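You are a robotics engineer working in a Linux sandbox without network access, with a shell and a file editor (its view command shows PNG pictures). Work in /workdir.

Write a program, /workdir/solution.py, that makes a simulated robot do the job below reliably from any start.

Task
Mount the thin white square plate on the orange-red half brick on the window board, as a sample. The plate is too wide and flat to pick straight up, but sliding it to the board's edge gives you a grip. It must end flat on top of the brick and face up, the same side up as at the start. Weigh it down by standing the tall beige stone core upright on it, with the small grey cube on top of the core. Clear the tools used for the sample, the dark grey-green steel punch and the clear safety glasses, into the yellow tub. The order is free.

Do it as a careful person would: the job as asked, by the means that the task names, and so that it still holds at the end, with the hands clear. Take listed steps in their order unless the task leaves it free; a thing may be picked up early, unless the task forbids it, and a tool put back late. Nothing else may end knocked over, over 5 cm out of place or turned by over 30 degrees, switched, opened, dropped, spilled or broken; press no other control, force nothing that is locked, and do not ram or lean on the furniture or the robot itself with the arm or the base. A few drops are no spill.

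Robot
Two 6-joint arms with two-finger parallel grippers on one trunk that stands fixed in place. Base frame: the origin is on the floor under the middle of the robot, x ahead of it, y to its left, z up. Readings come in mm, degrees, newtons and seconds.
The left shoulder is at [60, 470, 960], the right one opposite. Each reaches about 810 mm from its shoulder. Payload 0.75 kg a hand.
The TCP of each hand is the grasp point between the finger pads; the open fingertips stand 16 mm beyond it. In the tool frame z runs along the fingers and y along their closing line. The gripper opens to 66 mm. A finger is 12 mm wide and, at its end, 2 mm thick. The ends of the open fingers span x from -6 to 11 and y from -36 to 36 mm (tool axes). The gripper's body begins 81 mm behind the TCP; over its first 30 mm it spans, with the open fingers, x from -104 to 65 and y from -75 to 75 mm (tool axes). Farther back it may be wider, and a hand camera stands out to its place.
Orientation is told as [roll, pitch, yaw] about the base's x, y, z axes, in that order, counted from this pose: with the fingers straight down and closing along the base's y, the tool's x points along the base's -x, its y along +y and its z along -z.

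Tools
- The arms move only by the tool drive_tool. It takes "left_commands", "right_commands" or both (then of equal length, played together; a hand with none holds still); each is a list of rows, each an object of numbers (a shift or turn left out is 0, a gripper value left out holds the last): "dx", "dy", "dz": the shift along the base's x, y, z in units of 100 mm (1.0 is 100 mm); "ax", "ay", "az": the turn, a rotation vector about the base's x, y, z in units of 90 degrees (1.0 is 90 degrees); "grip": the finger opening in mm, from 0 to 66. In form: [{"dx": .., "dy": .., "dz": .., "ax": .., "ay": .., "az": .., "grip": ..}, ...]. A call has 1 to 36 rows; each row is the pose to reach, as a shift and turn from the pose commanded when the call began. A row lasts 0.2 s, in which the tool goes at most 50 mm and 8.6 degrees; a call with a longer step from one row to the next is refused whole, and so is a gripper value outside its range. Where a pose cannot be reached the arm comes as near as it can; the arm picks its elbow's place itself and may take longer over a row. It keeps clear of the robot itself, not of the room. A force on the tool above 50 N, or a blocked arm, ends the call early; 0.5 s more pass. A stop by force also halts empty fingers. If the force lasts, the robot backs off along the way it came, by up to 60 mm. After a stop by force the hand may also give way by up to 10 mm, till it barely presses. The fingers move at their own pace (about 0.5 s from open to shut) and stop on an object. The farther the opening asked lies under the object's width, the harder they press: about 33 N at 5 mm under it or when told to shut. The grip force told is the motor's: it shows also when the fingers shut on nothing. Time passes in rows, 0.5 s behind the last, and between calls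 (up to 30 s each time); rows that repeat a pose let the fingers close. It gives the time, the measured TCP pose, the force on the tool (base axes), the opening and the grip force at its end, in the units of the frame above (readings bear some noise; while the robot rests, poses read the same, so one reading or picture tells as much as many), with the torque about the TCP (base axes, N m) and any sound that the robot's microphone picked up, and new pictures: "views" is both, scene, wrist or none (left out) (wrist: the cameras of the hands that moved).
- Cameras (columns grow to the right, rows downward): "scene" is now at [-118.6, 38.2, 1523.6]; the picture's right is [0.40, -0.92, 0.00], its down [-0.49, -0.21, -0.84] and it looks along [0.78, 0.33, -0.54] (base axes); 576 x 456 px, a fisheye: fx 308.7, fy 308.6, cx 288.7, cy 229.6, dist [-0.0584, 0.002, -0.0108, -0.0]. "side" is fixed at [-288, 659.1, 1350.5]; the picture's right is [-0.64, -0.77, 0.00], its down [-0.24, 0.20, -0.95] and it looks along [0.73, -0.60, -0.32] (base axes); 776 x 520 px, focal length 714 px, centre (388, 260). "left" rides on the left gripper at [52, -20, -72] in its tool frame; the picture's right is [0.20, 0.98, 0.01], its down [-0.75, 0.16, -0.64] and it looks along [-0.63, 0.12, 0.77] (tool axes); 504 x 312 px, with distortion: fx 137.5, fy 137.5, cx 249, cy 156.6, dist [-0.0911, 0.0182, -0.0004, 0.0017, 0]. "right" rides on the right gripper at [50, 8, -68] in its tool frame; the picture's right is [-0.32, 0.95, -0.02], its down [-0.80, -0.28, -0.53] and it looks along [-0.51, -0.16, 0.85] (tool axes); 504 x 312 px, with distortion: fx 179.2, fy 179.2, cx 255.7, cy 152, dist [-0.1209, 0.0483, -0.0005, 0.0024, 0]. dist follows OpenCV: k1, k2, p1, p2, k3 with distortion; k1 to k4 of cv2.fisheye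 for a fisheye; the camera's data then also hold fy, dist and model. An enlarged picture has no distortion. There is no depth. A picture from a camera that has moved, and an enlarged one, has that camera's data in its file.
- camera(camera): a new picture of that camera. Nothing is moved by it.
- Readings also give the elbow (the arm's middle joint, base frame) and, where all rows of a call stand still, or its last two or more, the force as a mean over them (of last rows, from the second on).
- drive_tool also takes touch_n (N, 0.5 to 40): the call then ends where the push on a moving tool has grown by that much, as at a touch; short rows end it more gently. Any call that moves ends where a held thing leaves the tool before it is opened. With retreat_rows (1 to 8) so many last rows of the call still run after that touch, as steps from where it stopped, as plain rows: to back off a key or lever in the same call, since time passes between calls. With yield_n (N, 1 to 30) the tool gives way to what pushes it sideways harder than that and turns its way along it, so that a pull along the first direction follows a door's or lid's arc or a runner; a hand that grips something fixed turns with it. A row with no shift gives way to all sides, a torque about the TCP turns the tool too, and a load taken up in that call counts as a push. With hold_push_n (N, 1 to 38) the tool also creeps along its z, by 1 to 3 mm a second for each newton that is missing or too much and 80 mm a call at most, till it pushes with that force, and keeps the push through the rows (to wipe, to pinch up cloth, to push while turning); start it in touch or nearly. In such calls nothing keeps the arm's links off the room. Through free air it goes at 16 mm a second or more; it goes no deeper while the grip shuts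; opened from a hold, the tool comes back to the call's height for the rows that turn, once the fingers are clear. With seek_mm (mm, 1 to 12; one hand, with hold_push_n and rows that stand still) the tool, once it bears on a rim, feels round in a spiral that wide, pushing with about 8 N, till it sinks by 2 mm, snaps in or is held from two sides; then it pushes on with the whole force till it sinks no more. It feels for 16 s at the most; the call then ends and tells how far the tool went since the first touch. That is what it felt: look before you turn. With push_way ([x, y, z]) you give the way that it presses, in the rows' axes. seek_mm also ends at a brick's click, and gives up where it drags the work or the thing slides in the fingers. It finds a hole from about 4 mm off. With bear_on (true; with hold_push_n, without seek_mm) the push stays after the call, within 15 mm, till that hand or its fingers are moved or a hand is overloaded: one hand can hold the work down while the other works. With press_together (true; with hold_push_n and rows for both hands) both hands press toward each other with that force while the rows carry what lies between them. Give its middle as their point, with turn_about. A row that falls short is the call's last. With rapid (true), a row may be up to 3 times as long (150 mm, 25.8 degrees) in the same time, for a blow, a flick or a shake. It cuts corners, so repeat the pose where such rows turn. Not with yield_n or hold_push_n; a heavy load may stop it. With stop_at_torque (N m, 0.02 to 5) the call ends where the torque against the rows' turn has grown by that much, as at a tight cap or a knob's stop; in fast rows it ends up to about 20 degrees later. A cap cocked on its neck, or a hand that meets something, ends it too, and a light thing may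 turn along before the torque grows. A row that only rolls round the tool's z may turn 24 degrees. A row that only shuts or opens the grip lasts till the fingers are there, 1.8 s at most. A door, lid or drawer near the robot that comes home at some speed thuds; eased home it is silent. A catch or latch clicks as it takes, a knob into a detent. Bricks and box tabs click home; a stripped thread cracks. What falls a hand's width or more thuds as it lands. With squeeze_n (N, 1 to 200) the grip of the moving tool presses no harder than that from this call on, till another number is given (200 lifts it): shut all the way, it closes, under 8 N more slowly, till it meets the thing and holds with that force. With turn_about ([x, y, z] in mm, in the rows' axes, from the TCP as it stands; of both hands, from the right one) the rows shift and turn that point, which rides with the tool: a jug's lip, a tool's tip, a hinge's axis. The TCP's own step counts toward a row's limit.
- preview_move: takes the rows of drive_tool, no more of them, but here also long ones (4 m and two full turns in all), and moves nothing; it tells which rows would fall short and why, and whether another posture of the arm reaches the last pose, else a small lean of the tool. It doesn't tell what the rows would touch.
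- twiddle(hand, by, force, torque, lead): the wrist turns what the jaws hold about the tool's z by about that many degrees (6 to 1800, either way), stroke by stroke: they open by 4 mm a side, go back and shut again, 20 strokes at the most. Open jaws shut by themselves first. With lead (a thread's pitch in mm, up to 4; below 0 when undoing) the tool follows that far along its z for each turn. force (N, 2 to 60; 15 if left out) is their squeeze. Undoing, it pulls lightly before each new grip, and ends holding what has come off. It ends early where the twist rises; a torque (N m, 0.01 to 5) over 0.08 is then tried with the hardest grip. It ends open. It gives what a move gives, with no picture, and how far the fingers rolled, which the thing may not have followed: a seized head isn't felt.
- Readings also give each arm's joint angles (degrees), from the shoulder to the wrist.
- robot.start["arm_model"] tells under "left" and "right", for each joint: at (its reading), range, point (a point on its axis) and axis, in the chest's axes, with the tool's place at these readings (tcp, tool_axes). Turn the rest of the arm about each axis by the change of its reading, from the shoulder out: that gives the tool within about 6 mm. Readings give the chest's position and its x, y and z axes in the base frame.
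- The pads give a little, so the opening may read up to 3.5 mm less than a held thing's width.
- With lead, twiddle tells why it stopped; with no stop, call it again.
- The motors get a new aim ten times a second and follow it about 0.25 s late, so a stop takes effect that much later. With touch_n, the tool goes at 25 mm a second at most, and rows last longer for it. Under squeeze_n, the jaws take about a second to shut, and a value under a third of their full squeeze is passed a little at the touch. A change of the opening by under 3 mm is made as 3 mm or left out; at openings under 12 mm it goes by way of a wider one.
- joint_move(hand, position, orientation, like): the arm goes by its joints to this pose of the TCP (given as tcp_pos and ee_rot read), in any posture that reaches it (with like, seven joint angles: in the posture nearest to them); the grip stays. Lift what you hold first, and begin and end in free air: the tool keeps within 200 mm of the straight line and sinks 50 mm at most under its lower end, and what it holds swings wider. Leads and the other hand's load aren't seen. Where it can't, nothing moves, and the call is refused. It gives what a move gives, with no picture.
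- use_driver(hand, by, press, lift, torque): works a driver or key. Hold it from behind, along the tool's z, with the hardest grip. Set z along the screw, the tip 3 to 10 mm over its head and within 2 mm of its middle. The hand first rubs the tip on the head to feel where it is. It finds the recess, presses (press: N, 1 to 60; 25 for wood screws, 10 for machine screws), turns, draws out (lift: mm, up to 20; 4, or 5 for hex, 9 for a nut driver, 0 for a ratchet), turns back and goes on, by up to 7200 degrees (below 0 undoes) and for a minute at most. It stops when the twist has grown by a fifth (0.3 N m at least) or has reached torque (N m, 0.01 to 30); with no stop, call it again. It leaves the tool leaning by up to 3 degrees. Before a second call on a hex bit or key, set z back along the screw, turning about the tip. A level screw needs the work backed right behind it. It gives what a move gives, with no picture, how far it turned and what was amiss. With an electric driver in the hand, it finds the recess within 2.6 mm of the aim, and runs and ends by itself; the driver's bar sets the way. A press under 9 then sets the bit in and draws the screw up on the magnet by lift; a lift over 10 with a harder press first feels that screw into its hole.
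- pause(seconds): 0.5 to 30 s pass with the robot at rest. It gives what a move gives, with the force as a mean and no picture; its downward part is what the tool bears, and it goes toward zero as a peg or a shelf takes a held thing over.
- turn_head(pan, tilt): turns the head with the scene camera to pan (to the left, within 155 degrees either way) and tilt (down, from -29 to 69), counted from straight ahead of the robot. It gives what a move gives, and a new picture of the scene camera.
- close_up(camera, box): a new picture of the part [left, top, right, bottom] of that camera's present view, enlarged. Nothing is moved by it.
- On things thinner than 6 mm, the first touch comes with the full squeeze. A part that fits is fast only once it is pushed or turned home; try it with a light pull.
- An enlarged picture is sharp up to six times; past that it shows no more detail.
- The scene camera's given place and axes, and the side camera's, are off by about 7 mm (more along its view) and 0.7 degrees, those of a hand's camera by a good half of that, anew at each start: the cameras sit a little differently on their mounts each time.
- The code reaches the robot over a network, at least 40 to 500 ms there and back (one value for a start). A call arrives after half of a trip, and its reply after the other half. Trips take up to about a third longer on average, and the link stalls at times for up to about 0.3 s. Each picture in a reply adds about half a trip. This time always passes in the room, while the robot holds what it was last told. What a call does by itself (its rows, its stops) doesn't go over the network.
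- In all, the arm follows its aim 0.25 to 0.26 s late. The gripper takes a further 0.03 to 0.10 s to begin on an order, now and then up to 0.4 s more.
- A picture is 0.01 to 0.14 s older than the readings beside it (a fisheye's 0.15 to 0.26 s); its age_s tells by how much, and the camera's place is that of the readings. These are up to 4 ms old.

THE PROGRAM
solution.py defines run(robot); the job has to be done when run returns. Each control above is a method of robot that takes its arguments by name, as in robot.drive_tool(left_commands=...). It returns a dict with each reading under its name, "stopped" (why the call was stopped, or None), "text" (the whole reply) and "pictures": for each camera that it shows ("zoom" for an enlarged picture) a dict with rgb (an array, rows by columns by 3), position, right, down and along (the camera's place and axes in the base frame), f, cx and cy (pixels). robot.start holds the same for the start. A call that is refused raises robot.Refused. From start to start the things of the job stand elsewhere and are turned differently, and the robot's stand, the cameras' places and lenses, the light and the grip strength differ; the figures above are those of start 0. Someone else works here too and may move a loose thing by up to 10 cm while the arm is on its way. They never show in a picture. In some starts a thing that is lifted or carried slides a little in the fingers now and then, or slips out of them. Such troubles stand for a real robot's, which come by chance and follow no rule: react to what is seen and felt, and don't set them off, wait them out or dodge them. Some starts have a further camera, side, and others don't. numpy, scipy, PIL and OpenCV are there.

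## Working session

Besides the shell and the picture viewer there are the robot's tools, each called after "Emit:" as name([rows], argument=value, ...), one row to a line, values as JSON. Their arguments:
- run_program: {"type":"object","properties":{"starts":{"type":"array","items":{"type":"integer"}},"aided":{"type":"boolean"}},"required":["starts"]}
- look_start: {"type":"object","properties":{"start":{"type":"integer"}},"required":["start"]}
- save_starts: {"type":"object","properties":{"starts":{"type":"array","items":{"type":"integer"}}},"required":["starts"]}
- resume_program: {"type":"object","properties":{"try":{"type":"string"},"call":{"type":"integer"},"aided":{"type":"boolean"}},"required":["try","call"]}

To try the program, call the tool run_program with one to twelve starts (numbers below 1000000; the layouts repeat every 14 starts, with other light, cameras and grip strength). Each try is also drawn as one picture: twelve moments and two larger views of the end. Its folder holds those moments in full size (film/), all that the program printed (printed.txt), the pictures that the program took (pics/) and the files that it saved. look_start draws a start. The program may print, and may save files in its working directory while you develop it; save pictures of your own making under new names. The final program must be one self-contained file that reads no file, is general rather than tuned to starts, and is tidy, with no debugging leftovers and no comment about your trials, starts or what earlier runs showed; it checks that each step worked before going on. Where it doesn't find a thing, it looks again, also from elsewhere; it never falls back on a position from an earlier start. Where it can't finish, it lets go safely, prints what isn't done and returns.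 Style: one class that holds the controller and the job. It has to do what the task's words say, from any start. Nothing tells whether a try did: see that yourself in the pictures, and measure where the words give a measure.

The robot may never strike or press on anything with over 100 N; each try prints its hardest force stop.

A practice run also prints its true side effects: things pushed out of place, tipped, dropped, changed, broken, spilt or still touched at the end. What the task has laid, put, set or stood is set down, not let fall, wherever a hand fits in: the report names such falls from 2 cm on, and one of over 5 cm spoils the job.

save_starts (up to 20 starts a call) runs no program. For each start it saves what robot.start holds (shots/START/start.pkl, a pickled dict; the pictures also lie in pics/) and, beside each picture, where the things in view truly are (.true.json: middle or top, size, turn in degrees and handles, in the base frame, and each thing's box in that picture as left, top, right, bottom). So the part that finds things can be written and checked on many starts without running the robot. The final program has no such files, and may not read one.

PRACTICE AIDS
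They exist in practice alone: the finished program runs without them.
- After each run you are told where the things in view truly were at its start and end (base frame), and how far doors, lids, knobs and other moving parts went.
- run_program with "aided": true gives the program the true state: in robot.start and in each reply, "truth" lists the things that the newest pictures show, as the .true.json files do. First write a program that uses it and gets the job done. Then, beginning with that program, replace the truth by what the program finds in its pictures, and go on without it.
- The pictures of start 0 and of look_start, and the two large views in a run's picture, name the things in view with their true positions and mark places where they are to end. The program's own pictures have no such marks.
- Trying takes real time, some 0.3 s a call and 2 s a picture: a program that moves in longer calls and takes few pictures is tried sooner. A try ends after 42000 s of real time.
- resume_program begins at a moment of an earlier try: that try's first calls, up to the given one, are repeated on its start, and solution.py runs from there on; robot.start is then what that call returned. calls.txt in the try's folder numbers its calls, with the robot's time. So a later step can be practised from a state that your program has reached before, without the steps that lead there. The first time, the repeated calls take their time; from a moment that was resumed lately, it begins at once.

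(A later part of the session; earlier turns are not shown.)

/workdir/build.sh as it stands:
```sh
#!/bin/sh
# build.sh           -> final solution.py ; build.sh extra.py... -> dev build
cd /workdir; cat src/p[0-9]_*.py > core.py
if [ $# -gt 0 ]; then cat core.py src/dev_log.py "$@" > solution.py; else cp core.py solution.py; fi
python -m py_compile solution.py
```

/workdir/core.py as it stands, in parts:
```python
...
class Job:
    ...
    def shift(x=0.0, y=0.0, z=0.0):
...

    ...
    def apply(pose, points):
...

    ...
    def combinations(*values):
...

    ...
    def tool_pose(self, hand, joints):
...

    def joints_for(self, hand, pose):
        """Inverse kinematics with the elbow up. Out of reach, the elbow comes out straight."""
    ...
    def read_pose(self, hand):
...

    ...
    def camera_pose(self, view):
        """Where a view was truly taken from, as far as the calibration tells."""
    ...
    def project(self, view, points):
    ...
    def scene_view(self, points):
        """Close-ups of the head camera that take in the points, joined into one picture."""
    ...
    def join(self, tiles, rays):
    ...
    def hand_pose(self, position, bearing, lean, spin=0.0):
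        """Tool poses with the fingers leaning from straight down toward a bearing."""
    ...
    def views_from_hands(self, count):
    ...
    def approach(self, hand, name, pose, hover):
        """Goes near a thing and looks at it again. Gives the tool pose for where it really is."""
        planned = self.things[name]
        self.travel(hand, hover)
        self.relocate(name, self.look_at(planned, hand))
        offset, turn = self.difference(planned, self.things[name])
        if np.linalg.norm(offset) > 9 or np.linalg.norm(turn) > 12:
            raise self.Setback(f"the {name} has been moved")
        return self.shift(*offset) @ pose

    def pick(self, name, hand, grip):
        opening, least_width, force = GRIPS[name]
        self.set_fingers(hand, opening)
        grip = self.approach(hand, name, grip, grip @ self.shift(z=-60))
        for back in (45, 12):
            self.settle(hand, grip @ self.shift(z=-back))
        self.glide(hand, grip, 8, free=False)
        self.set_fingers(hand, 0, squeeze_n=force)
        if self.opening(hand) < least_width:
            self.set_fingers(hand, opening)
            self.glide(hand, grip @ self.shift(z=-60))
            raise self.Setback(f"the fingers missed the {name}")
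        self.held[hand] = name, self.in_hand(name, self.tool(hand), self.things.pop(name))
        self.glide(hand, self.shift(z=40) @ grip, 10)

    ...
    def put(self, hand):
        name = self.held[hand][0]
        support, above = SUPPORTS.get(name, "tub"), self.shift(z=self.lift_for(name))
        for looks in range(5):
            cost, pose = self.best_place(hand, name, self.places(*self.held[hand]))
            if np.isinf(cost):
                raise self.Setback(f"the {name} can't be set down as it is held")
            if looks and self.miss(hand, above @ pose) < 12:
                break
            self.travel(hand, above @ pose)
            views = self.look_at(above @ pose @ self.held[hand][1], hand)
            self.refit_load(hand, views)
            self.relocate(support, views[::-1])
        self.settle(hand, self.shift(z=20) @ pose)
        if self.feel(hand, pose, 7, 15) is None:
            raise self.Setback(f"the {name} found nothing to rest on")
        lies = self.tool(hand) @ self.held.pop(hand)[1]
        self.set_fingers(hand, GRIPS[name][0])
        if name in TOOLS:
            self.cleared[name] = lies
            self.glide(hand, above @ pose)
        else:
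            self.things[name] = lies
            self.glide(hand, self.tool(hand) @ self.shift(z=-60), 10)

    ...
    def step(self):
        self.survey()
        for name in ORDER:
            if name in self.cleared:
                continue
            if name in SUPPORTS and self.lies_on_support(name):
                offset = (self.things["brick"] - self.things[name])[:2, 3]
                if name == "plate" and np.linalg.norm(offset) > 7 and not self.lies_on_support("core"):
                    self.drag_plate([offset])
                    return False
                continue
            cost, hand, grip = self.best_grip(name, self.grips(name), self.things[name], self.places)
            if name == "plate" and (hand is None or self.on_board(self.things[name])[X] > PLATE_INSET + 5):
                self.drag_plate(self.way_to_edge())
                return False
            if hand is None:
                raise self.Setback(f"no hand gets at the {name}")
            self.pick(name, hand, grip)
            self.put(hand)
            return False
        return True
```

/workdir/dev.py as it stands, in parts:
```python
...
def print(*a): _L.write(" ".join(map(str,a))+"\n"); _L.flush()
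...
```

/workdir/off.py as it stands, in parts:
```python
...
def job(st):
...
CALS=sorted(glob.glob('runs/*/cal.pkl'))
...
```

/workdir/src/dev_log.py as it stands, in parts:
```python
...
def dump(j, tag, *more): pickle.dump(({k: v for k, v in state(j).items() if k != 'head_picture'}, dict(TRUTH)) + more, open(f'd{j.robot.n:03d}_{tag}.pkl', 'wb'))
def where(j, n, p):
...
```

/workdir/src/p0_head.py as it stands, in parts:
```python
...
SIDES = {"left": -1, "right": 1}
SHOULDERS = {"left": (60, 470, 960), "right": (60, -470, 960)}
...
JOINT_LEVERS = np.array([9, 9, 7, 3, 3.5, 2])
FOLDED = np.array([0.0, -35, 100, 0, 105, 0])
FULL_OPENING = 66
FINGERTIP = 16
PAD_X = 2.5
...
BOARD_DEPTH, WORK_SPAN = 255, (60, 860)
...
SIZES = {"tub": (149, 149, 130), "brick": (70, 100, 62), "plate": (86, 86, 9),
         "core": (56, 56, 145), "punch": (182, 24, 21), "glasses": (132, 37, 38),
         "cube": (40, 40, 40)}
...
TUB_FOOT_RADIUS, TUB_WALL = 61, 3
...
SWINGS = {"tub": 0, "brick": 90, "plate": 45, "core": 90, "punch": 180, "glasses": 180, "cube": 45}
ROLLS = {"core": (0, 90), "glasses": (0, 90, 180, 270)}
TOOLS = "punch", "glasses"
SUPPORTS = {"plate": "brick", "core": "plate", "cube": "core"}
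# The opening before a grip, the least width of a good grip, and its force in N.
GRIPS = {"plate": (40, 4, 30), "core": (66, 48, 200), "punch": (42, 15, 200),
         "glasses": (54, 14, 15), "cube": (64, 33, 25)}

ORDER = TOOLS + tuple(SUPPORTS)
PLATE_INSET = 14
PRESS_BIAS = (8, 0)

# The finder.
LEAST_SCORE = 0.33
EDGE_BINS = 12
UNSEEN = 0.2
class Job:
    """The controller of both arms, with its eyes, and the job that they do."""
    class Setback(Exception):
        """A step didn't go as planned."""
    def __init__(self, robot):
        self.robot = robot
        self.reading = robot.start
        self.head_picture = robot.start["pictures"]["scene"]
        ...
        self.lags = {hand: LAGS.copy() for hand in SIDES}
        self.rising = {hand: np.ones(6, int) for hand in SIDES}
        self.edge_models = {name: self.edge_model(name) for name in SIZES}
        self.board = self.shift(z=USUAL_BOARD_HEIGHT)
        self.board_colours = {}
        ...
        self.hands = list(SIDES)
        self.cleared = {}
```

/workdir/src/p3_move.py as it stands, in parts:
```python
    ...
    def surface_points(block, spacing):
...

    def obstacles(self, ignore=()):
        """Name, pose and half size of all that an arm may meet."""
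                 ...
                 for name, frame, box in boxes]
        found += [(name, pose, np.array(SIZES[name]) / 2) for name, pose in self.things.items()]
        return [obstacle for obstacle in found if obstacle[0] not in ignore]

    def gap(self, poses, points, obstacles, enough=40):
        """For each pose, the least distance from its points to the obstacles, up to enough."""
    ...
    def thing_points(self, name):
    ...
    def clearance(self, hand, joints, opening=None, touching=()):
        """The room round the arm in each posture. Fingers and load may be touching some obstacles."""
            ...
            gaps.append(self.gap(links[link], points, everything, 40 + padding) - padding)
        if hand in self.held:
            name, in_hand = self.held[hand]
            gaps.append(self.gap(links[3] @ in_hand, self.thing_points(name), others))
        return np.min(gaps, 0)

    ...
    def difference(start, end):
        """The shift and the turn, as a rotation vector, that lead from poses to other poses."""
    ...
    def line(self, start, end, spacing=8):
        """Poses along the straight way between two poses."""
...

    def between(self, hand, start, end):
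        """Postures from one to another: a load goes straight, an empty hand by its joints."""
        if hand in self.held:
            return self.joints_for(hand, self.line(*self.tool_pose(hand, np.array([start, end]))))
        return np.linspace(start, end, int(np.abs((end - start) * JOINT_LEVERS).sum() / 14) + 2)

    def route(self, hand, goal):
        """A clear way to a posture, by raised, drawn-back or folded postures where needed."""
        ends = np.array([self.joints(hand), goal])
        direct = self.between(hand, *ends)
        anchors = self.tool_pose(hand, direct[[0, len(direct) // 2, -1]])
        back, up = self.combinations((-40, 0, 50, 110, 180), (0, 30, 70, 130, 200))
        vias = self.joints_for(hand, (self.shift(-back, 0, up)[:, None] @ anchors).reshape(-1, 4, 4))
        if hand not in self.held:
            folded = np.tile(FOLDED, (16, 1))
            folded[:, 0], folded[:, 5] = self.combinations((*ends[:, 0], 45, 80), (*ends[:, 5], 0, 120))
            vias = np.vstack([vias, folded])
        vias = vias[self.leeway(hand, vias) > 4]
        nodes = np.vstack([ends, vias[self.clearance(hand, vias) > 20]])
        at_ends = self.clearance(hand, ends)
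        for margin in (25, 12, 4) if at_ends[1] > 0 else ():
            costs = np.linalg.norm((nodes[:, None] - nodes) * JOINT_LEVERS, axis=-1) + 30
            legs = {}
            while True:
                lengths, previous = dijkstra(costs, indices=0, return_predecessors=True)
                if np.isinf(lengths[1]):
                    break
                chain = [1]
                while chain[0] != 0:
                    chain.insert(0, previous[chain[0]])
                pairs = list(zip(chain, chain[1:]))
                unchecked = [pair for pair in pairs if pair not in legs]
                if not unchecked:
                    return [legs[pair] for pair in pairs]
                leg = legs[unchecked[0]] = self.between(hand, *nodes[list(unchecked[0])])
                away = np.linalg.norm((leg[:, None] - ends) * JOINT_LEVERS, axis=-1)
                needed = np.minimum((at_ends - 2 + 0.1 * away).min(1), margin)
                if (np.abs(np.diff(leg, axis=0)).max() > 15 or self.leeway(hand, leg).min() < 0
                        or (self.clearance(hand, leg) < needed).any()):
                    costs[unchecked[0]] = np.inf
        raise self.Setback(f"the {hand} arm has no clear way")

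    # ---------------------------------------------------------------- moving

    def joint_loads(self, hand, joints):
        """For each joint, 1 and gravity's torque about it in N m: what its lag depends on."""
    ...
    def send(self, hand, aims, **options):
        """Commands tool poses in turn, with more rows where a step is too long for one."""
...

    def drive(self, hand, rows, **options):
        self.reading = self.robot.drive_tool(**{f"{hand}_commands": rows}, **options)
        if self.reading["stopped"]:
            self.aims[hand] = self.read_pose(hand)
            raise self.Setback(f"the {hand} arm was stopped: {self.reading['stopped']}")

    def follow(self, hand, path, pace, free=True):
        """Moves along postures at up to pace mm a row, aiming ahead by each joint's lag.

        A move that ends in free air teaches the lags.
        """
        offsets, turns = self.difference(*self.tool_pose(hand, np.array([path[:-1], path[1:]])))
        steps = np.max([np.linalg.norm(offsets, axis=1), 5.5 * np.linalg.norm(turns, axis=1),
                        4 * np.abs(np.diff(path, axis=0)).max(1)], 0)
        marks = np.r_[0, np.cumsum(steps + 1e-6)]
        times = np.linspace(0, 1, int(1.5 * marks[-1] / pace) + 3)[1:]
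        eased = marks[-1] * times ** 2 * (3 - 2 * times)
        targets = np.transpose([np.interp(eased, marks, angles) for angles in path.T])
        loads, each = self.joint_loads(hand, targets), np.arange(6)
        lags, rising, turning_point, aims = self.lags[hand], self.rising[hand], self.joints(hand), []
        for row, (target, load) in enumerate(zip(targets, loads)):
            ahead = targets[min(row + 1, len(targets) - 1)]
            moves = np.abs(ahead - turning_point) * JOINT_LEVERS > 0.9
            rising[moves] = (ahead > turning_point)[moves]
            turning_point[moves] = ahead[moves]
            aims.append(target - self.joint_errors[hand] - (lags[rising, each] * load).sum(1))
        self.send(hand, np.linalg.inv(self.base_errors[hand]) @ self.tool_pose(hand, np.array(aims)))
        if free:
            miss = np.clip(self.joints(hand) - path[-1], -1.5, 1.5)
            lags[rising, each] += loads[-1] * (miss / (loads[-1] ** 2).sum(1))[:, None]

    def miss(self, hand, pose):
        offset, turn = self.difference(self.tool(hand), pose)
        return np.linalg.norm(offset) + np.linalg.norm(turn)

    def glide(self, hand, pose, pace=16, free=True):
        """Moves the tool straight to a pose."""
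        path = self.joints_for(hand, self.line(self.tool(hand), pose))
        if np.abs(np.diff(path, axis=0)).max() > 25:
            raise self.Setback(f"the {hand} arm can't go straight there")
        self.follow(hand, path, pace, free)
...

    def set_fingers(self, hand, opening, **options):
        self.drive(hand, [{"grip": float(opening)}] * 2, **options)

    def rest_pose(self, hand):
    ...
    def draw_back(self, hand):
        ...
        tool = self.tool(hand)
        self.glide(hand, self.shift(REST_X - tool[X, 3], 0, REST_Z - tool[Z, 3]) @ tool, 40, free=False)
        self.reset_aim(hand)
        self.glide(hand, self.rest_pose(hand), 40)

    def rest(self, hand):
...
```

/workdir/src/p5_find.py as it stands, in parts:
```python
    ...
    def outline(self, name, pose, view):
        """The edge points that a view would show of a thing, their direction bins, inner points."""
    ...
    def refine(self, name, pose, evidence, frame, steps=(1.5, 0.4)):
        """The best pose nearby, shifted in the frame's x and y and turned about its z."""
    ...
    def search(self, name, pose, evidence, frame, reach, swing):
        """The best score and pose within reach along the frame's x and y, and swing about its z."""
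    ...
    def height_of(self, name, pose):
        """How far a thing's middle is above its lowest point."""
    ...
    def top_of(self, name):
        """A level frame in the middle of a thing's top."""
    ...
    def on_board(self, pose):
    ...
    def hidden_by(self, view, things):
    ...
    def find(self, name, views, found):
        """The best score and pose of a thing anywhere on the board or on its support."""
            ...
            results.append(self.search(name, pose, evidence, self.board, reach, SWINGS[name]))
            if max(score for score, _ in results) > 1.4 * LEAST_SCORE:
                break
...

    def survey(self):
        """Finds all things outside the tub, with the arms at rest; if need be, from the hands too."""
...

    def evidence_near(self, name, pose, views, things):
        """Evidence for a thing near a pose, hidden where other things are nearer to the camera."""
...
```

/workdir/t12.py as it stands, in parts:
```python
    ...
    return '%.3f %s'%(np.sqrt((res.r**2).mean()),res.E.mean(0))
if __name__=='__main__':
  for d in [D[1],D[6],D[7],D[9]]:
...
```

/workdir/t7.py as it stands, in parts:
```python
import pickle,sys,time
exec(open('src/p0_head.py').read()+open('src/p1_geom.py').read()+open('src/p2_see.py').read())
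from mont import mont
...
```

View /workdir/v/a.jpg

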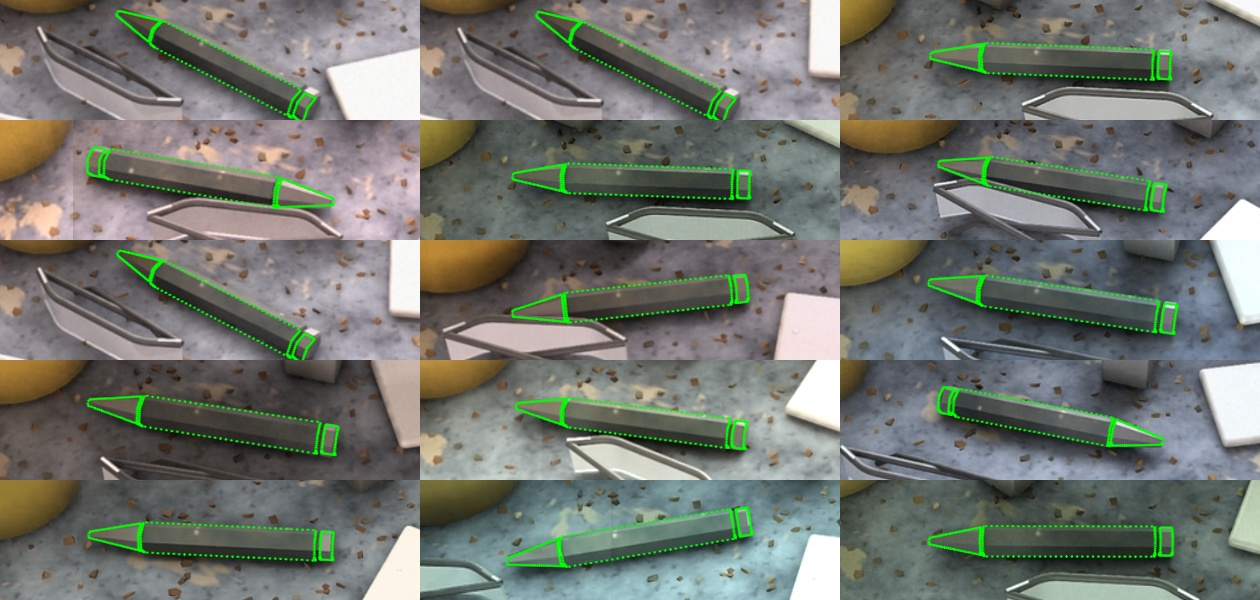

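```bash
cd /workdir && python - <<'EOF'
s=open('src/p3_move.py').read()
a=s.index('    def between(self'); b=s.index('    # ---------------------------------------------------------------- moving')
s=s[:a]+'''    def between(self, hand, start, end):
        """Postures from one to another: a load goes straight if it can, else by the joints."""
        if hand in self.held:
            path = self.joints_for(hand, self.line(*self.tool_pose(hand, np.array([start, end]))))
            if np.abs(np.diff(path, axis=0)).max() < 12 and self.leeway(hand, path).min() > 0:
                return path
        return np.linspace(start, end, int(np.abs((end - start) * JOINT_LEVERS).sum() / 14) + 2)

    def vias(self, hand, ends):
        """Clear postures to pass between two others: raised, drawn back or folded ones."""
        direct = self.between(hand, *ends)
        anchors = self.tool_pose(hand, direct[[0, len(direct) // 2, -1]])
        back, up = self.combinations((-80, -40, 0, 50, 110, 180), (0, 30, 70, 130, 200))
        poses = [*(self.shift(-back, 0, up)[:, None] @ anchors), anchors @ self.shift(z=-70)]
        vias = self.joints_for(hand, np.vstack(poses))
        if hand not in self.held:
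            folded = np.tile(FOLDED, (16, 1))
            folded[:, 0], folded[:, 5] = self.combinations((*ends[:, 0], 45, 80),
                                                           (*ends[:, 5], 0, 120))
            vias = np.vstack([vias, folded])
        vias = vias[self.leeway(hand, vias) > 4]
        return vias[self.clearance(hand, vias) > 10]

    def route(self, hand, goal):
        """The legs of a short, clear way to a posture. A load stays over the board if it can."""
        ends = np.array([self.goal(hand), goal])
        nodes, at_ends = np.vstack([ends, self.vias(hand, ends)]), self.clearance(hand, ends)
        beyond = np.maximum(40 - self.on_board(self.tool_pose(hand, nodes))[:, X], 0)
        tolls, legs = 30 + 5 * beyond * (hand in self.held), {}
        for margin in (25, 12, 4) if at_ends[1] > -3 else ():
            costs = np.linalg.norm((nodes[:, None] - nodes) * JOINT_LEVERS, axis=-1) + tolls
            while True:
                lengths, previous = dijkstra(costs, indices=0, return_predecessors=True)
                if np.isinf(lengths[1]):
                    break
                chain = [1]
                while chain[0] != 0:
                    chain.insert(0, previous[chain[0]])
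                pairs = list(zip(chain, chain[1:]))
                for pair in pairs:
                    if pair not in legs:
                        leg = self.between(hand, *nodes[list(pair)])
                        legs[pair] = leg, self.clearance(hand, leg)
                    leg, room = legs[pair]
                    away = np.linalg.norm((leg[:, None] - ends) * JOINT_LEVERS, axis=-1)
                    needed = np.minimum((at_ends - 2 + margin * away / 250).min(1), margin)
                    if (room < needed).any():
                        costs[pair] = np.inf
                        break
                else:
                    return [legs[pair][0] for pair in pairs]
        raise self.Setback(f"the {hand} arm has no clear way")

'''+s[b:]
s=s.replace('''        found += [(name, pose, np.array(SIZES[name]) / 2) for name, pose in self.things.items()]
''','''        found += [(name, pose, np.array(SIZES[name]) / 2)
                  for name, pose in {**self.things, **self.tub_content()}.items()]
''')
s=s.replace('''    def obstacles(self, ignore=()):''','''    def tub_content(self):
        tub = self.things.get("tub")
        return {} if tub is None else {name: self.shift(*tub[:3, 3]) @ pose
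                                       for name, pose in self.cleared.items()}

    def obstacles(self, ignore=()):''')
a=s.index('    def drive(self'); b=s.index('    def set_fingers(self')
s=s[:a]+'''    def drive(self, hand, rows, **options):
        self.reading = self.robot.drive_tool(**{f"{hand}_commands": rows}, **options)
        if self.reading["stopped"]:
            self.aims[hand], self.goals[hand] = self.read_pose(hand), self.read_joints(hand)
            raise self.Setback(f"the {hand} arm was stopped: {self.reading['stopped']}")

    def goal(self, hand):
        """The posture that an arm was last meant to take."""
        return self.goals[hand] + self.joint_errors[hand]

    def follow(self, hand, path, pace, learn=False):
        """Moves along postures at up to pace mm a row, aiming ahead by each joint's lag.

        A joint's slack goes from 0, while its angle falls, to 1, while it rises. The lags can
        be learnt from a move that ends in free air.
        """
        offsets, turns = self.difference(*self.tool_pose(hand, np.array([path[:-1], path[1:]])))
        steps = np.max([np.linalg.norm(offsets, axis=1), 5.5 * np.linalg.norm(turns, axis=1),
                        4 * np.abs(np.diff(path, axis=0)).max(1)], 0)
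        marks = np.r_[0, np.cumsum(steps + 1e-6)]
        times = np.linspace(0, 1, int(1.5 * marks[-1] / pace) + 3)[1:]
        eased = marks[-1] * times ** 2 * (3 - 2 * times)
        targets = np.transpose([np.interp(eased, marks, angles) for angles in path.T])
        loads, lags, slack, aims = self.joint_loads(hand, targets), self.lags[hand], self.slack[hand], []
        for target, load in zip(targets - self.joint_errors[hand], loads):
            slack[:] = np.clip(slack + (target - self.goals[hand]) * JOINT_LEVERS / 1.2, 0, 1)
            falling, rising = (lags * load).sum(-1)
            aims.append(target - falling - slack * (rising - falling))
            self.goals[hand] = target
        poses = self.tool_pose(hand, np.array(aims))
        self.send(hand, np.linalg.inv(self.base_errors[hand]) @ poses)
        if learn:
            miss = np.clip(self.joints(hand) - path[-1], -1.5, 1.5) * [slack == 0, slack == 1]
            lags += 0.7 * loads[-1] * (miss / (loads[-1] ** 2).sum(1))[..., None]

    def miss(self, hand, pose):
        offset, turn = self.difference(self.tool(hand), pose)
        return np.linalg.norm(offset) + np.linalg.norm(turn)

    def glide(self, hand, pose, pace=10, learn=False):
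        """Moves the tool straight to a pose."""
        path = self.joints_for(hand, self.line(self.tool_pose(hand, self.goal(hand)), pose))
        if np.abs(np.diff(path, axis=0)).max() > 25:
            raise self.Setback(f"the {hand} arm can't go straight there")
        self.follow(hand, path, pace, learn)

    def close_in(self, hand, poses):
        """Glides through poses, making up for what it misses them by. Gives that correction."""
        correction = np.zeros(3)
        for pose in poses:
            for _ in range(3):
                self.glide(hand, self.shift(*correction) @ pose)
                miss = (pose - self.tool(hand))[:3, 3]
                correction = np.clip(correction + 0.75 * miss, -12, 12)
                if np.linalg.norm(miss) < 2.5:
                    break
            if np.linalg.norm(miss) > 7:
                raise self.Setback(f"something is in the {hand} hand's way")
        return self.shift(*correction)

    @staticmethod
    def overtravel(hand, pose, force):
        """How far below a pose the soft arm has to aim to press down with a force in N."""
        reach = np.linalg.norm(pose[..., :2, 3] - SHOULDERS[hand][:2], axis=-1)
        return 1.5 + force * (reach / 640) ** 2

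    def feel(self, hand, pose, above=7, below=16):
        """Lowers the tool in small steps from above a pose till it bears on something."""
        correction = self.close_in(hand, self.shift(z=np.array([above + 11, above])) @ pose)
        firm = self.overtravel(hand, pose, 3.5)
        for height in np.arange(above, -below - firm, -0.7 * firm)[1:]:
            self.glide(hand, correction @ self.shift(z=height) @ pose)
            reached = self.tool(hand)[Z, 3] - pose[Z, 3]
            if reached - height > firm + (2 if reached > 3 else 0):
                return correction
        raise self.Setback(f"the {hand} hand met nothing to bear on")

    def travel(self, hand, pose):
        """Moves the tool to a pose by a clear way."""
        for leg in self.route(hand, self.joints_for(hand, pose)):
            self.follow(hand, leg, 24 if hand in self.held else 40, learn=True)

'''+s[b:]
s=s.replace("@ tool, 40, free=False)","@ tool, 40)").replace("self.glide(hand, self.rest_pose(hand), 40)","self.glide(hand, self.rest_pose(hand), 40, learn=True)")
open('src/p3_move.py','w').write(s)

s=open('src/p0_head.py').read()
s=s.replace('''        self.rising = {hand: np.ones(6, int) for hand in SIDES}
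''','''        self.goals = {hand: self.read_joints(hand) for hand in SIDES}
        self.slack = {hand: np.ones(6) for hand in SIDES}
''')
s=s.replace('''        self.cleared = {}
''','''        self.cleared = {}
        self.last_grip = None
        self.nudges = 0
''')
s=s.replace('''GRIPS = {"plate": (40, 4, 30), "core": (66, 48, 200), "punch": (42, 15, 200),
         "glasses": (54, 14, 15), "cube": (64, 33, 25)}''','''GRIPS = {"plate": (66, 3, 200), "core": (66, 48, 200), "punch": (40, 15, 200),
         "glasses": (54, 14, 15), "cube": (62, 33, 25)}''')
s=s.replace('''PLATE_INSET = 14
PRESS_BIAS = (8, 0)
''','''DRAG_OPENING, DRAG_FORCE = 28, 9
RELAY_SPOT = 110, 390
''')
open('src/p0_head.py','w').write(s)

s=open('src/p5_find.py').read()
a=s.index('    def survey(self')
s=s[:a]+'''    def evidence_near(self, name, pose, views):
        """Evidence for a thing near a pose, hidden where other things are nearer to the camera."""
        loads = {held: self.tool(hand) @ at for hand, (held, at) in self.held.items()}
        others = {other: at for other, at in {**self.things, **loads}.items() if other != name}
        evidence = []
        for view in views:
            eye = self.camera_pose(view)
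            nearer = {other: at for other, at in others.items()
                      if np.linalg.norm((at - eye)[:3, 3]) < np.linalg.norm((pose - eye)[:3, 3])}
            evidence.append(self.evidence(name, view, self.hidden_by(view, nearer)))
        return evidence

    def confirm(self, name, pose, evidence):
        """Each view's score for what it shows of a thing near a pose; the last clear view's fit."""
        scores, best = [], pose
        for view, maps, seen in evidence:
            score, fitted = self.refine(name, pose, [(view, maps, seen)], self.board)
            pixels = self.project(view, self.outline(name, fitted, view)[0])
            columns, rows = np.clip(pixels, 0, np.array(seen.shape[::-1]) - 1).astype(int).T
            share = seen[rows, columns].mean()
            scores.append((score - 0.65 * UNSEEN * (1 - share)) / max(share, 0.4))
            best = fitted if scores[-1] > FAIR_SCORE else best
        return np.array(scores), best

    def board_view(self):
        space = self.corners((-60, WORK_SPAN[0], 0), (BOARD_DEPTH, WORK_SPAN[1], 260))
        return self.scene_view(self.apply(self.board, space))

    def locate(self, name, views, found):
        """The best score and pose of a thing: where it was last, or anywhere else."""
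        score, pose = self.find(name, views, found)
        options = [(score, pose)]
        for guess in [pose] * (len(views) > 1) + [self.things.get(name)] * (name in self.things):
            scores, fitted = self.confirm(name, guess, self.evidence_near(name, guess, views))
            options.append((scores.max(), fitted))
        return max(options, key=lambda option: option[0])

    def survey(self):
        """Finds all things outside the tub, with the arms at rest; if need be, from the hands."""
        for hand in SIDES:
            self.rest(hand)
        views, found = [self.board_view()], {}
        for name in SIZES:
            score, pose = self.locate(name, views[:1], found)
            if score < GOOD_SCORE and name not in self.cleared:
                views += [] if views[1:] else self.views_from_hands(2)
                score, pose = self.locate(name, views, found)
            if score > (1.15 * GOOD_SCORE if name in self.cleared else FAIR_SCORE):
                found[name] = pose
                self.cleared.pop(name, None)
        self.things = found

    def relocate(self, name, views, doubt=True):
        """Finds a thing again near its last place. Tells whether the views show it clearly."""
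        evidence = self.evidence_near(name, self.things[name], views)
        scores, pose = self.confirm(name, self.things[name], evidence)
        if doubt or scores.max() < GOOD_SCORE:
            rival = self.search(name, pose, evidence, self.board, (110, 110), SWINGS[name])[1]
            rival_scores, rival = self.confirm(name, rival, evidence)
            if (np.linalg.norm((rival - pose)[:3, 3]) > 6 and rival_scores.max() > GOOD_SCORE
                    and rival_scores.sum() > 1.15 * scores.sum()):
                scores, pose = rival_scores, rival
        self.things[name] = pose
        return scores.max() > FAIR_SCORE

    def look_again(self, name, views):
        """Finds a thing exactly, and whatever else the head's view shows to have been moved."""
        for other in set(self.things) - {name}:
            self.relocate(other, [view for view in views if view["camera"] == "scene"], doubt=False)
        if name in self.things and not self.relocate(name, views):
            raise self.Setback(f"the {name} isn't where it was")

    def refit_load(self, hand, views):
        """Finds how the held thing has slid or swung between the pads."""
        name, in_hand = self.held[hand]
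        tool = self.tool(hand)
        evidence = self.evidence_near(name, tool @ in_hand, views)
        pads = tool @ self.turn(X, 90)
        score, pose = self.refine(name, tool @ in_hand, evidence, pads, (0.8, 0.3))
        rival_score, rival = self.search(name, tool @ in_hand, evidence, pads, (24, 24), 30)
        self.held[hand] = name, np.linalg.inv(tool) @ (rival if rival_score > 1.2 * score else pose)
'''
s=s.replace('LEAST_SCORE','GOOD_SCORE')
open('src/p5_find.py','w').write(s)
s=open('src/p0_head.py').read().replace('LEAST_SCORE = 0.33','GOOD_SCORE, FAIR_SCORE = 0.33, 0.28'); open('src/p0_head.py','w').write(s)
EOF
cat > src/p6_plan.py <<'EOF'

    # ---------------------------------------------------------------- choosing grips and places

    def effort(self, hand, poses, opening, touching, lift=0, back=0, least=1):
        """How awkward tool poses are, with the ways up and back from them; infinite if impossible."""
        stages = [poses] + [self.shift(z=lift * share) @ poses for share in (0.5, 1) if lift]
        stages += [poses @ self.shift(z=-back * share) for share in (0.5, 1) if back]
        joints = self.joints_for(hand, np.array(stages))
        leeway = self.leeway(hand, joints).min(0)
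        room = np.where((leeway > 4 + least) & (np.ptp(joints, axis=0).max(-1) < 75), 40.0, -40)
        for stage in joints:
            free = room > least
            if free.any():
                room[free] = np.minimum(room[free], self.clearance(hand, stage[free], opening, touching))
        stretch = np.maximum(65 - joints[0, :, 2], 0) / 15
        costs = 80 / np.maximum(room + 4, 1) + 30 / np.maximum(leeway, 1) + stretch ** 2
        return np.where(room > least, costs, np.inf)

    @staticmethod
    def heading(vector):
        return np.degrees(np.arctan2(vector[..., Y], vector[..., X]))

    def grips(self, name):
        """Tool poses for gripping a thing as it lies, and how little each is liked."""
        pose = self.things[name]
        if name == "plate":
            return self.plate_grips(pose)
        if name == "core" and abs(pose[Z, Z]) > 0.9:
            bearings, leans, tip_height = np.arange(0, 360, 10), np.arange(0, 81, 10), 98
        elif name == "cube":
            bearings = self.heading(pose[:, X]) + np.arange(0, 360, 90)
            leans, tip_height = np.arange(-30, 61, 5), 11
        else:
            bearings = self.heading(pose[:, Z if name == "core" else X]) + np.array([0, 180])
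            leans, tip_height = np.arange(-40, 41, 5), 2.5 if name == "punch" else 7
        spots = {"punch": (12,), "glasses": (-24, 0, 24)}.get(name, (0,))
        bearing, lean, spot = self.combinations(bearings, leans, spots)
        sine = np.sin(np.radians(lean))
        tips = self.shift(*(pose @ self.shift(spot))[:, :3, 3].T)
        tips[:, Z, 3] += tip_height + 5 * np.abs(sine) - self.height_of(name, pose)
        tips = tips @ self.turn(Z, bearing) @ self.shift(0 if name in TOOLS else 14 * sine)
        grips = self.hand_pose(tips, 0, lean) @ self.shift(-PAD_X, 0, -FINGERTIP)
        return grips, np.abs(lean - 20) / 25 + np.abs(spot) / 24

    def plate_grips(self, plate):
        """Grips on the plate's overhang. The lower finger passes under it, short of the board."""
        slant, pitch, spin = self.combinations(np.arange(-55, 56, 5), np.arange(2, 33, 3), (-90, 90))
        bearing = self.heading(self.board[:, X]) + slant
        askew = np.radians((bearing - self.heading(plate[:, X]) + 45) % 90 - 45)
        rim, slope = SIZES["plate"][X] / 2 / np.cos(askew), np.radians(slant)
        free = (self.on_board(plate)[X] + 5 + 5 * np.abs(np.sin(slope))) / np.cos(slope)
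        depth = np.minimum(rim - free, 28)
        rise = FULL_OPENING / 2 - 7 - depth * np.sin(np.radians(pitch))
        rise = np.minimum(rise, 6 + 70 * np.sin(np.radians(pitch)))
        underside = self.shift(*plate[:2, 3], self.board[Z, 3])
        grips = (underside @ self.turn(Z, bearing) @ self.shift(depth - rim) @ self.turn(Y, pitch)
                 @ self.shift(z=rise) @ self.turn(Y, 90) @ self.turn(Z, spin)
                 @ self.shift(-PAD_X, 0, -FINGERTIP))
        usable = depth > 14 + 6 * np.abs(askew)
        return grips[usable], (pitch / 4 + (28 - depth) ** 2 / 25)[usable]

    def in_hand(self, name, grip, pose):
        """A thing's pose in the tool's frame once the fingers have closed on it."""
        if name == "plate":
            bearing, pitch = self.heading(grip[:, Z]), -np.degrees(np.arcsin(grip[Z, Z]))
            rim = self.shift(*pose[:3, 3]) @ self.turn(Z, bearing) @ self.shift(-46, 0, -4)
            pose = rim @ self.turn(Y, pitch) @ np.linalg.inv(rim) @ pose
        in_hand = np.linalg.inv(grip) @ pose
        in_hand[Y, 3] = 0
        return in_hand

    def places(self, name, in_hand, target):
        """Tool poses for setting a held thing on or in a target, and how little each is liked."""
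        if name == "plate" and target == "brick":
            return self.places_on_brick(in_hand)
        if name == "plate":
            return self.last_grip[None], np.zeros(1)
        if target == "tub":
            poses, costs = self.places_in_tub(name)
            return poses @ np.linalg.inv(in_hand), costs
        spots, costs = self.free_spots(name) if target == "board" else (self.top_of(target)[None], np.zeros(1))
        if target == "plate":
            spots[0, :2, 3] = (spots[0] + self.things["brick"])[:2, 3] / 2
        rolls = {"core": (0, 180), "glasses": ROLLS["glasses"]}.get(name, (0,))
        spot, bearing, roll = self.combinations(range(len(spots)), np.arange(0, 360, 10), rolls)
        attitudes = self.turn(Z, bearing) @ self.turn(X, roll)
        poses = spots[spot] @ self.shift(z=self.height_of(name, attitudes)) @ attitudes
        return poses @ np.linalg.inv(in_hand), costs[spot]

    def free_spots(self, name):
        """A few roomy spots of the board that both hands get at, and how little each is liked."""
        x, y = self.combinations(np.arange(70, 170, 30), np.arange(240, 600, 30))
        spots = self.board @ self.shift(x, y)
        room = self.gap(spots, np.array([(0, 0, 5)]), self.obstacles(("board", name)), 160)
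        room -= max(SIZES[name][:2]) / 2
        costs = np.hypot(x - RELAY_SPOT[X], y - RELAY_SPOT[Y]) / 50 + 200 / np.maximum(room, 5)
        best = np.argsort(costs)[:3]
        return spots[best], costs[best]

    def places_in_tub(self, name):
        """Poses of a tool that stands aslant in the tub, its lower end near the wall."""
        slant, aside, inset, way = self.combinations((42, 48, 54, 60, 68), (-22, 0, 22), (8, 30), (0, 180))
        attitudes = self.turn(Y, -slant) @ self.turn(Z, way)
        heights = TUB_WALL + self.height_of(name, attitudes)
        points = self.apply(self.shift(0, aside, heights) @ attitudes, self.thing_points(name))
        radius = np.interp(points[..., Z], (0, SIZES["tub"][Z]), (TUB_FOOT_RADIUS, SIZES["tub"][X] / 2))
        chord = np.sqrt(np.maximum((radius - TUB_WALL - 2) ** 2 - points[..., Y] ** 2, 0))
        poses = self.shift(inset - (chord + points[..., X]).min(1), aside, heights) @ attitudes
        floor = self.shift(*self.things["tub"][:2, 3], self.board[Z, 3])
        tub = [obstacle for obstacle in self.obstacles() if obstacle[0] == "tub"]
        fits = self.gap(floor @ poses, self.thing_points(name), tub) > 3
        bearings = self.turn(Z, np.arange(0, 360, 15))[:, None]
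        costs = np.tile((slant / 6 + inset / 10)[fits], len(bearings))
        return (floor @ bearings @ poses[fits]).reshape(-1, 4, 4), costs

    def places_on_brick(self, in_hand):
        """Poses that lay the plate's far rim on the brick while the lower finger stays beside it."""
        brick, top = self.things["brick"], self.top_of("brick")

        def outside(frames, points):
            local = self.apply(np.linalg.inv(brick) @ frames, points)
            return (np.abs(local[..., :2]) - np.array(SIZES["brick"][:2]) / 2).max(-1)

        bearing, pitch = self.combinations(np.arange(-120, 121, 6), np.arange(0, 19, 3))
        shorts = np.arange(0, 40, 2)[:, None]
        poses = self.turn(Z, bearing) @ self.turn(Y, 90 + pitch) @ self.turn(Z, 90 * np.sign(in_hand[Y, Z]))
        middles = (top @ self.turn(Z, bearing) @ self.shift(-shorts))[..., :3, 3]
        poses = self.shift(*np.moveaxis(middles - (poses @ in_hand)[:, :3, 3], -1, 0)) @ poses
        tips = [(PAD_X + x, 0, FINGERTIP) for x in (-6, 0, 6)]
        margin = -outside(poses @ in_hand, [(0, 0, 0)])[..., 0]
        rank = np.cumsum(outside(poses, tips).min(-1) > 3.5, 0)
        usable = np.isin(rank, (1, 4, 7)) & (margin > 10)
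        poses, costs = poses[usable], (pitch / 4 + shorts / 8 + 60 / np.maximum(margin, 1))[usable]
        low = -np.array(SIZES["plate"]) / 2
        underside = self.surface_points(self.corners(low, low * (-1, -1, 1)), 6)[::2]
        heights = self.apply(poses @ in_hand, underside)[..., Z]
        lowest = np.where(outside(poses @ in_hand, underside) < 0, heights, np.inf).min(1)
        poses[:, Z, 3] += top[Z, 3] - lowest
        gets_free = heights.max(1) - lowest < FULL_OPENING / 2 - 9
        return poses[gets_free], costs[gets_free]

    @staticmethod
    def lift_for(target):
        """How far above its place a thing is brought before it is lowered."""
        return SIZES["tub"][Z] + 15 if target == "tub" else 30

    def best_place(self, hand, name, in_hand, target, near, least=1):
        """The least cost among tool poses for setting a thing down, and that pose.

        Once the hand is there, with no room to spare asked for, staying near counts for more.
        """
        poses, costs = self.places(name, in_hand, target)
        if not len(poses):
            return np.inf, None
        below = {"tub": (), "plate": ("plate", "brick")}.get(target, (target,))
        touching, lift = ("board", name, *below), self.lift_for(target)
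        costs = costs + self.effort(hand, poses, GRIPS[name][0], touching, lift,
                                    0 if target == "tub" else 60, least)
        poses, costs = poses[np.isfinite(costs)], costs[np.isfinite(costs)]
        if not len(poses):
            return np.inf, None
        room = np.min([self.gap(self.shift(z=z) @ poses @ in_hand, self.thing_points(name),
                                self.obstacles(touching)) for z in np.arange(0, lift, 20)], 0)
        costs += np.where(room > least, 40 / np.maximum(room + 4, 1), np.inf)
        way = (self.joints_for(hand, self.shift(z=lift) @ poses) - near) * JOINT_LEVERS
        costs += np.sqrt(np.linalg.norm(way, axis=1)) / 8
        return costs.min(), poses[costs.argmin()]

    def best_grip(self, name, pose, grips, target):
        """The cost, hand and tool pose of the grip that best serves to pick and place a thing."""
        options, best = [], (np.inf, None, None)
        for hand in self.hands if len(grips[0]) else ():
            costs = grips[1] + self.effort(hand, grips[0], GRIPS[name][0], ("board", name), 40, 60)
            options += [(costs[i], hand, grips[0][i]) for i in np.argsort(costs)[:120]]
        placing = []
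        for cost, hand, grip in sorted(options, key=lambda option: option[0]):
            if cost + 0.7 * min(placing, default=0) < best[0]:
                more = self.best_place(hand, name, self.in_hand(name, grip, pose), target,
                                       self.joints_for(hand, grip))[0]
                placing += [more] if np.isfinite(more) else []
                best = (cost + more, hand, grip) if cost + more < best[0] else best
        return best

    def way_to_edge(self):
        """Two shifts of the plate, past the other things, to where its overhang is easy to grip."""
        plate = self.things["plate"]
        start = self.on_board(plate)[:2]

        def moved(spots):
            return self.shift(*((spots - start) @ self.board[:2, :2].T).T) @ plate

        xs, ys = np.arange(0, BOARD_DEPTH, 3), np.arange(0, WORK_SPAN[1], 3)
        gaps = self.gap(moved(np.transpose(self.combinations(xs, ys))), self.thing_points("plate")[::3],
                        self.obstacles(("board", "table", "plate"))).reshape(len(xs), len(ys))

        def toil(begin, end):
            cells = np.clip(np.linspace(begin, end, 40) / 3 + 0.5, 0, np.array(gaps.shape) - 1).astype(int)
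            crowding = 400 / np.maximum(gaps[cells[..., X], cells[..., Y]], 1) ** 2
            return np.linalg.norm(end - begin, axis=-1) * (1 + crowding.mean(0)) / 40

        vias, options = np.transpose(self.combinations(xs[9::4], ys[60::4])), []
        for end in np.transpose(self.combinations((13, 19), np.arange(210, 701, 25))):
            toils = toil(start, vias) + toil(vias, end)
            grips, costs = self.plate_grips(moved(end + (2, 0)))
            if toils.min() < 250 and len(grips):
                costs = [costs + self.effort(hand, grips, FULL_OPENING, ("board", "plate"), 40, 60)
                         for hand in self.hands]
                toils += 80 / end[X]
                options.append((np.min(costs) + toils.min(), toils.min(), vias[toils.argmin()], end))
        best = np.inf, None
        for cost, toils, via, end in sorted(options, key=lambda option: option[0]):
            if cost + 20 < best[0]:
                there = moved(end + (2, 0))
                cost = toils + self.best_grip("plate", there, self.plate_grips(there), "brick")[0]
                best = (cost, [via, end]) if cost < best[0] else best
        if best[1] is None:
            raise self.Setback("the plate has no clear way to the edge")
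        return (np.array(best[1]) - start) @ self.board[:2, :2].T

    def way_to_middle(self):
        """The shift that brings the plate as near to the brick's middle as the other things allow."""
        plate = self.things["plate"]
        shifts = np.linspace(0, self.things["brick"] - plate, 12)[:, :2, 3]
        room = self.gap(self.shift(*shifts.T) @ plate, self.thing_points("plate"),
                        self.obstacles(("board", "brick", "plate")))
        return shifts[int(np.cumprod(room >= min(room[0], 8)).sum()) - 1]

    def best_press(self, way, bias):
        """The hand and tool pose for dragging the plate along shifts, with the fingertips on it."""
        bearing, lean = self.combinations(np.arange(0, 360, 15), (-20, 0, 12, 24, 36, 48))
        tips = self.top_of("plate") @ self.shift(*bias, 4.5 * np.abs(np.sin(np.radians(lean))))
        presses = self.hand_pose(tips, bearing, lean) @ self.shift(-PAD_X, 0, -FINGERTIP)
        corners, options = np.vstack([(0, 0), way]), []
        shifts = np.vstack([np.linspace(a, b, 6) for a, b in zip(corners, corners[1:])])
        for hand in self.hands:
            efforts = [self.effort(hand, self.shift(*shift) @ presses, DRAG_OPENING,
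                                   ("board", "plate", "brick"), 40) for shift in shifts]
            joints = self.joints_for(hand, self.shift(*shifts.T)[:, None] @ presses)
            smooth = np.abs(np.diff(joints, axis=0)).max((0, 2)) < 40
            costs = np.where(smooth, np.abs(lean) / 24 + np.max(efforts, 0), np.inf)
            options.append((costs.min(), hand, presses[costs.argmin()]))
        cost, hand, press = min(options, key=lambda option: option[0])
        if np.isinf(cost):
            raise self.Setback("no hand gets at the plate")
        return hand, press
EOF
cat > src/p7_job.py <<'EOF'

    # ---------------------------------------------------------------- the job

    def approach(self, hand, name, pose, hover):
        """Goes near a thing and looks at it again. Gives the tool pose for where it really is."""
        planned = self.things[name]
        self.travel(hand, hover)
        self.look_again(name, [self.board_view(), self.hand_view(hand)])
        offset, turn = self.difference(planned, self.things[name])
        if np.linalg.norm(offset) > 10 or np.linalg.norm(turn) > 12:
            raise self.Setback(f"the {name} has been moved")
        pose = self.things[name] @ np.linalg.inv(planned) @ pose
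        touching = "board", name, SUPPORTS.get(name)
        if self.clearance(hand, self.joints_for(hand, pose[None]), None, touching)[0] < -4:
            raise self.Setback(f"there is no room for the hand at the {name}")
        return pose

    def pick(self, name, hand, grip):
        opening, least_width, force = GRIPS[name]
        self.set_fingers(hand, opening)
        grip = self.approach(hand, name, grip, grip @ self.shift(z=-60))
        self.close_in(hand, grip @ self.shift(z=-np.array([48, 34, 12, 0])))
        self.last_grip = self.tool(hand)
        self.set_fingers(hand, 0, squeeze_n=force)
        if self.opening(hand) < least_width:
            self.set_fingers(hand, opening)
            self.glide(hand, grip @ self.shift(z=-60))
            raise self.Setback(f"the fingers missed the {name}")
        self.held[hand] = name, self.in_hand(name, self.tool(hand), self.things.pop(name))
        self.glide(hand, self.shift(z=40) @ grip, learn=True)

    def put(self, hand, target):
        """Brings the held thing over its place, looks at both, sets it down and lets go."""
        name, above = self.held[hand][0], self.shift(z=self.lift_for(target))
        for looks in range(6):
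            cost, pose = self.best_place(hand, *self.held[hand], target, self.goal(hand), least=-2)
            if np.isinf(cost) or looks == 5:
                raise self.Setback(f"the {name} can't be set down as it is held")
            if looks and self.miss(hand, above @ pose) < 16:
                break
            self.travel(hand, above @ pose)
            views = [self.board_view(), self.hand_view(hand)]
            self.refit_load(hand, views)
            self.look_again(target, views[::-1])
        if target == "tub":
            self.glide(hand, self.shift(z=-10) @ above @ pose)
        correction = self.feel(hand, pose, 7 if target != "tub" else 45 if self.cleared else 15)
        self.let_go(hand, target, correction)

    def let_go(self, hand, target, correction):
        """Eases off the push, opens the fingers and draws them away."""
        name, in_hand = self.held[hand]
        tool, aim = self.tool(hand), self.tool_pose(hand, self.goal(hand))
        self.set_fingers(hand, GRIPS[name][0])
        del self.held[hand]
        if target == "tub":
            self.cleared[name] = self.shift(*-self.things["tub"][:3, 3]) @ tool @ in_hand
            self.glide(hand, self.shift(z=self.lift_for(target)) @ aim, 16, learn=True)
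        else:
            self.things[name] = self.levelled(name, tool @ in_hand, target)
            self.glide(hand, aim @ self.shift(z=-60), learn=True)

    def levelled(self, name, pose, target):
        """The pose in which a thing that was let go comes to rest on its target."""
        if name in TOOLS:
            return pose
        floor = self.board if target == "board" else self.top_of(target)
        return (self.shift(*pose[:2, 3], floor[Z, 3] + SIZES[name][Z] / 2)
                @ self.turn(Z, self.heading(pose[:, X])))

    def drag_plate(self, way, bias):
        """Slides the plate by the shifts of a way, pressing on it a little off its middle."""
        hand, press = self.best_press(way, bias)
        self.set_fingers(hand, DRAG_OPENING)
        press = self.approach(hand, "plate", press, self.shift(z=40) @ press)
        aim = self.feel(hand, press) @ self.shift(z=(self.tool(hand) - press)[Z, 3]) @ press
        stops = [aim] + [self.shift(*shift) @ aim for shift in way]
        path = np.vstack([self.line(a, b) for a, b in zip(stops, stops[1:])])
        path = self.shift(z=-self.overtravel(hand, path, DRAG_FORCE)) @ path
        self.glide(hand, path[0])
        self.follow(hand, self.joints_for(hand, path), 10)
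        self.glide(hand, self.shift(z=40) @ stops[-1], learn=True)

    def is_done(self, name):
        if name in TOOLS:
            return name in self.cleared
        support = SUPPORTS[name]
        if not {name, support} <= set(self.things) or (support in SUPPORTS and not self.is_done(support)):
            return False
        x, y, z = (self.things[name] - self.top_of(support))[:3, 3]
        return abs(z - SIZES[name][Z] / 2) < 3 and np.hypot(x, y) < min(SIZES[support][:2]) / 2

    def advance(self, name):
        """Takes the next step toward having a thing where it belongs."""
        target = SUPPORTS.get(name, "tub")
        for needed in {name, target} - set(self.things):
            raise self.Setback(f"the {needed} isn't to be found")
        if name == "core" and self.nudges < 3 and np.linalg.norm(self.way_to_middle()) > 8:
            self.nudges += 1
            return self.drag_plate([self.way_to_middle()], self.way_to_middle() / 2)
        pose, grips = self.things[name], self.grips(name)
        _, hand, grip = self.best_grip(name, pose, grips, target)
        if hand is None and name == "plate":
            return self.drag_plate(self.way_to_edge(), 8 * self.board[:2, X])
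        if hand is None:
            target = "board"
            _, hand, grip = self.best_grip(name, pose, grips, target)
        if hand is None:
            raise self.Setback(f"no hand gets at the {name}")
        self.pick(name, hand, grip)
        return self.put(hand, target)

    def recover(self):
        """Empties the hands after a setback: a load goes back on the board, or straight down."""
        for hand in list(self.held):
            name = self.held[hand][0]
            for target in (SUPPORTS.get(name, "tub"), "board", "board"):
                if hand in self.held and self.opening(hand) >= GRIPS[name][1]:
                    self.attempt(self.put, hand, target)
            if hand in self.held and self.opening(hand) >= GRIPS[name][1]:
                self.attempt(self.feel, hand, self.tool(hand), 0, self.on_board(self.tool(hand))[Z])
            if self.held.pop(hand, None):
                self.attempt(self.set_fingers, hand, GRIPS[name][0])

    def attempt(self, action, *arguments):
        """Tells whether an action went through."""
        try:
            action(*arguments)
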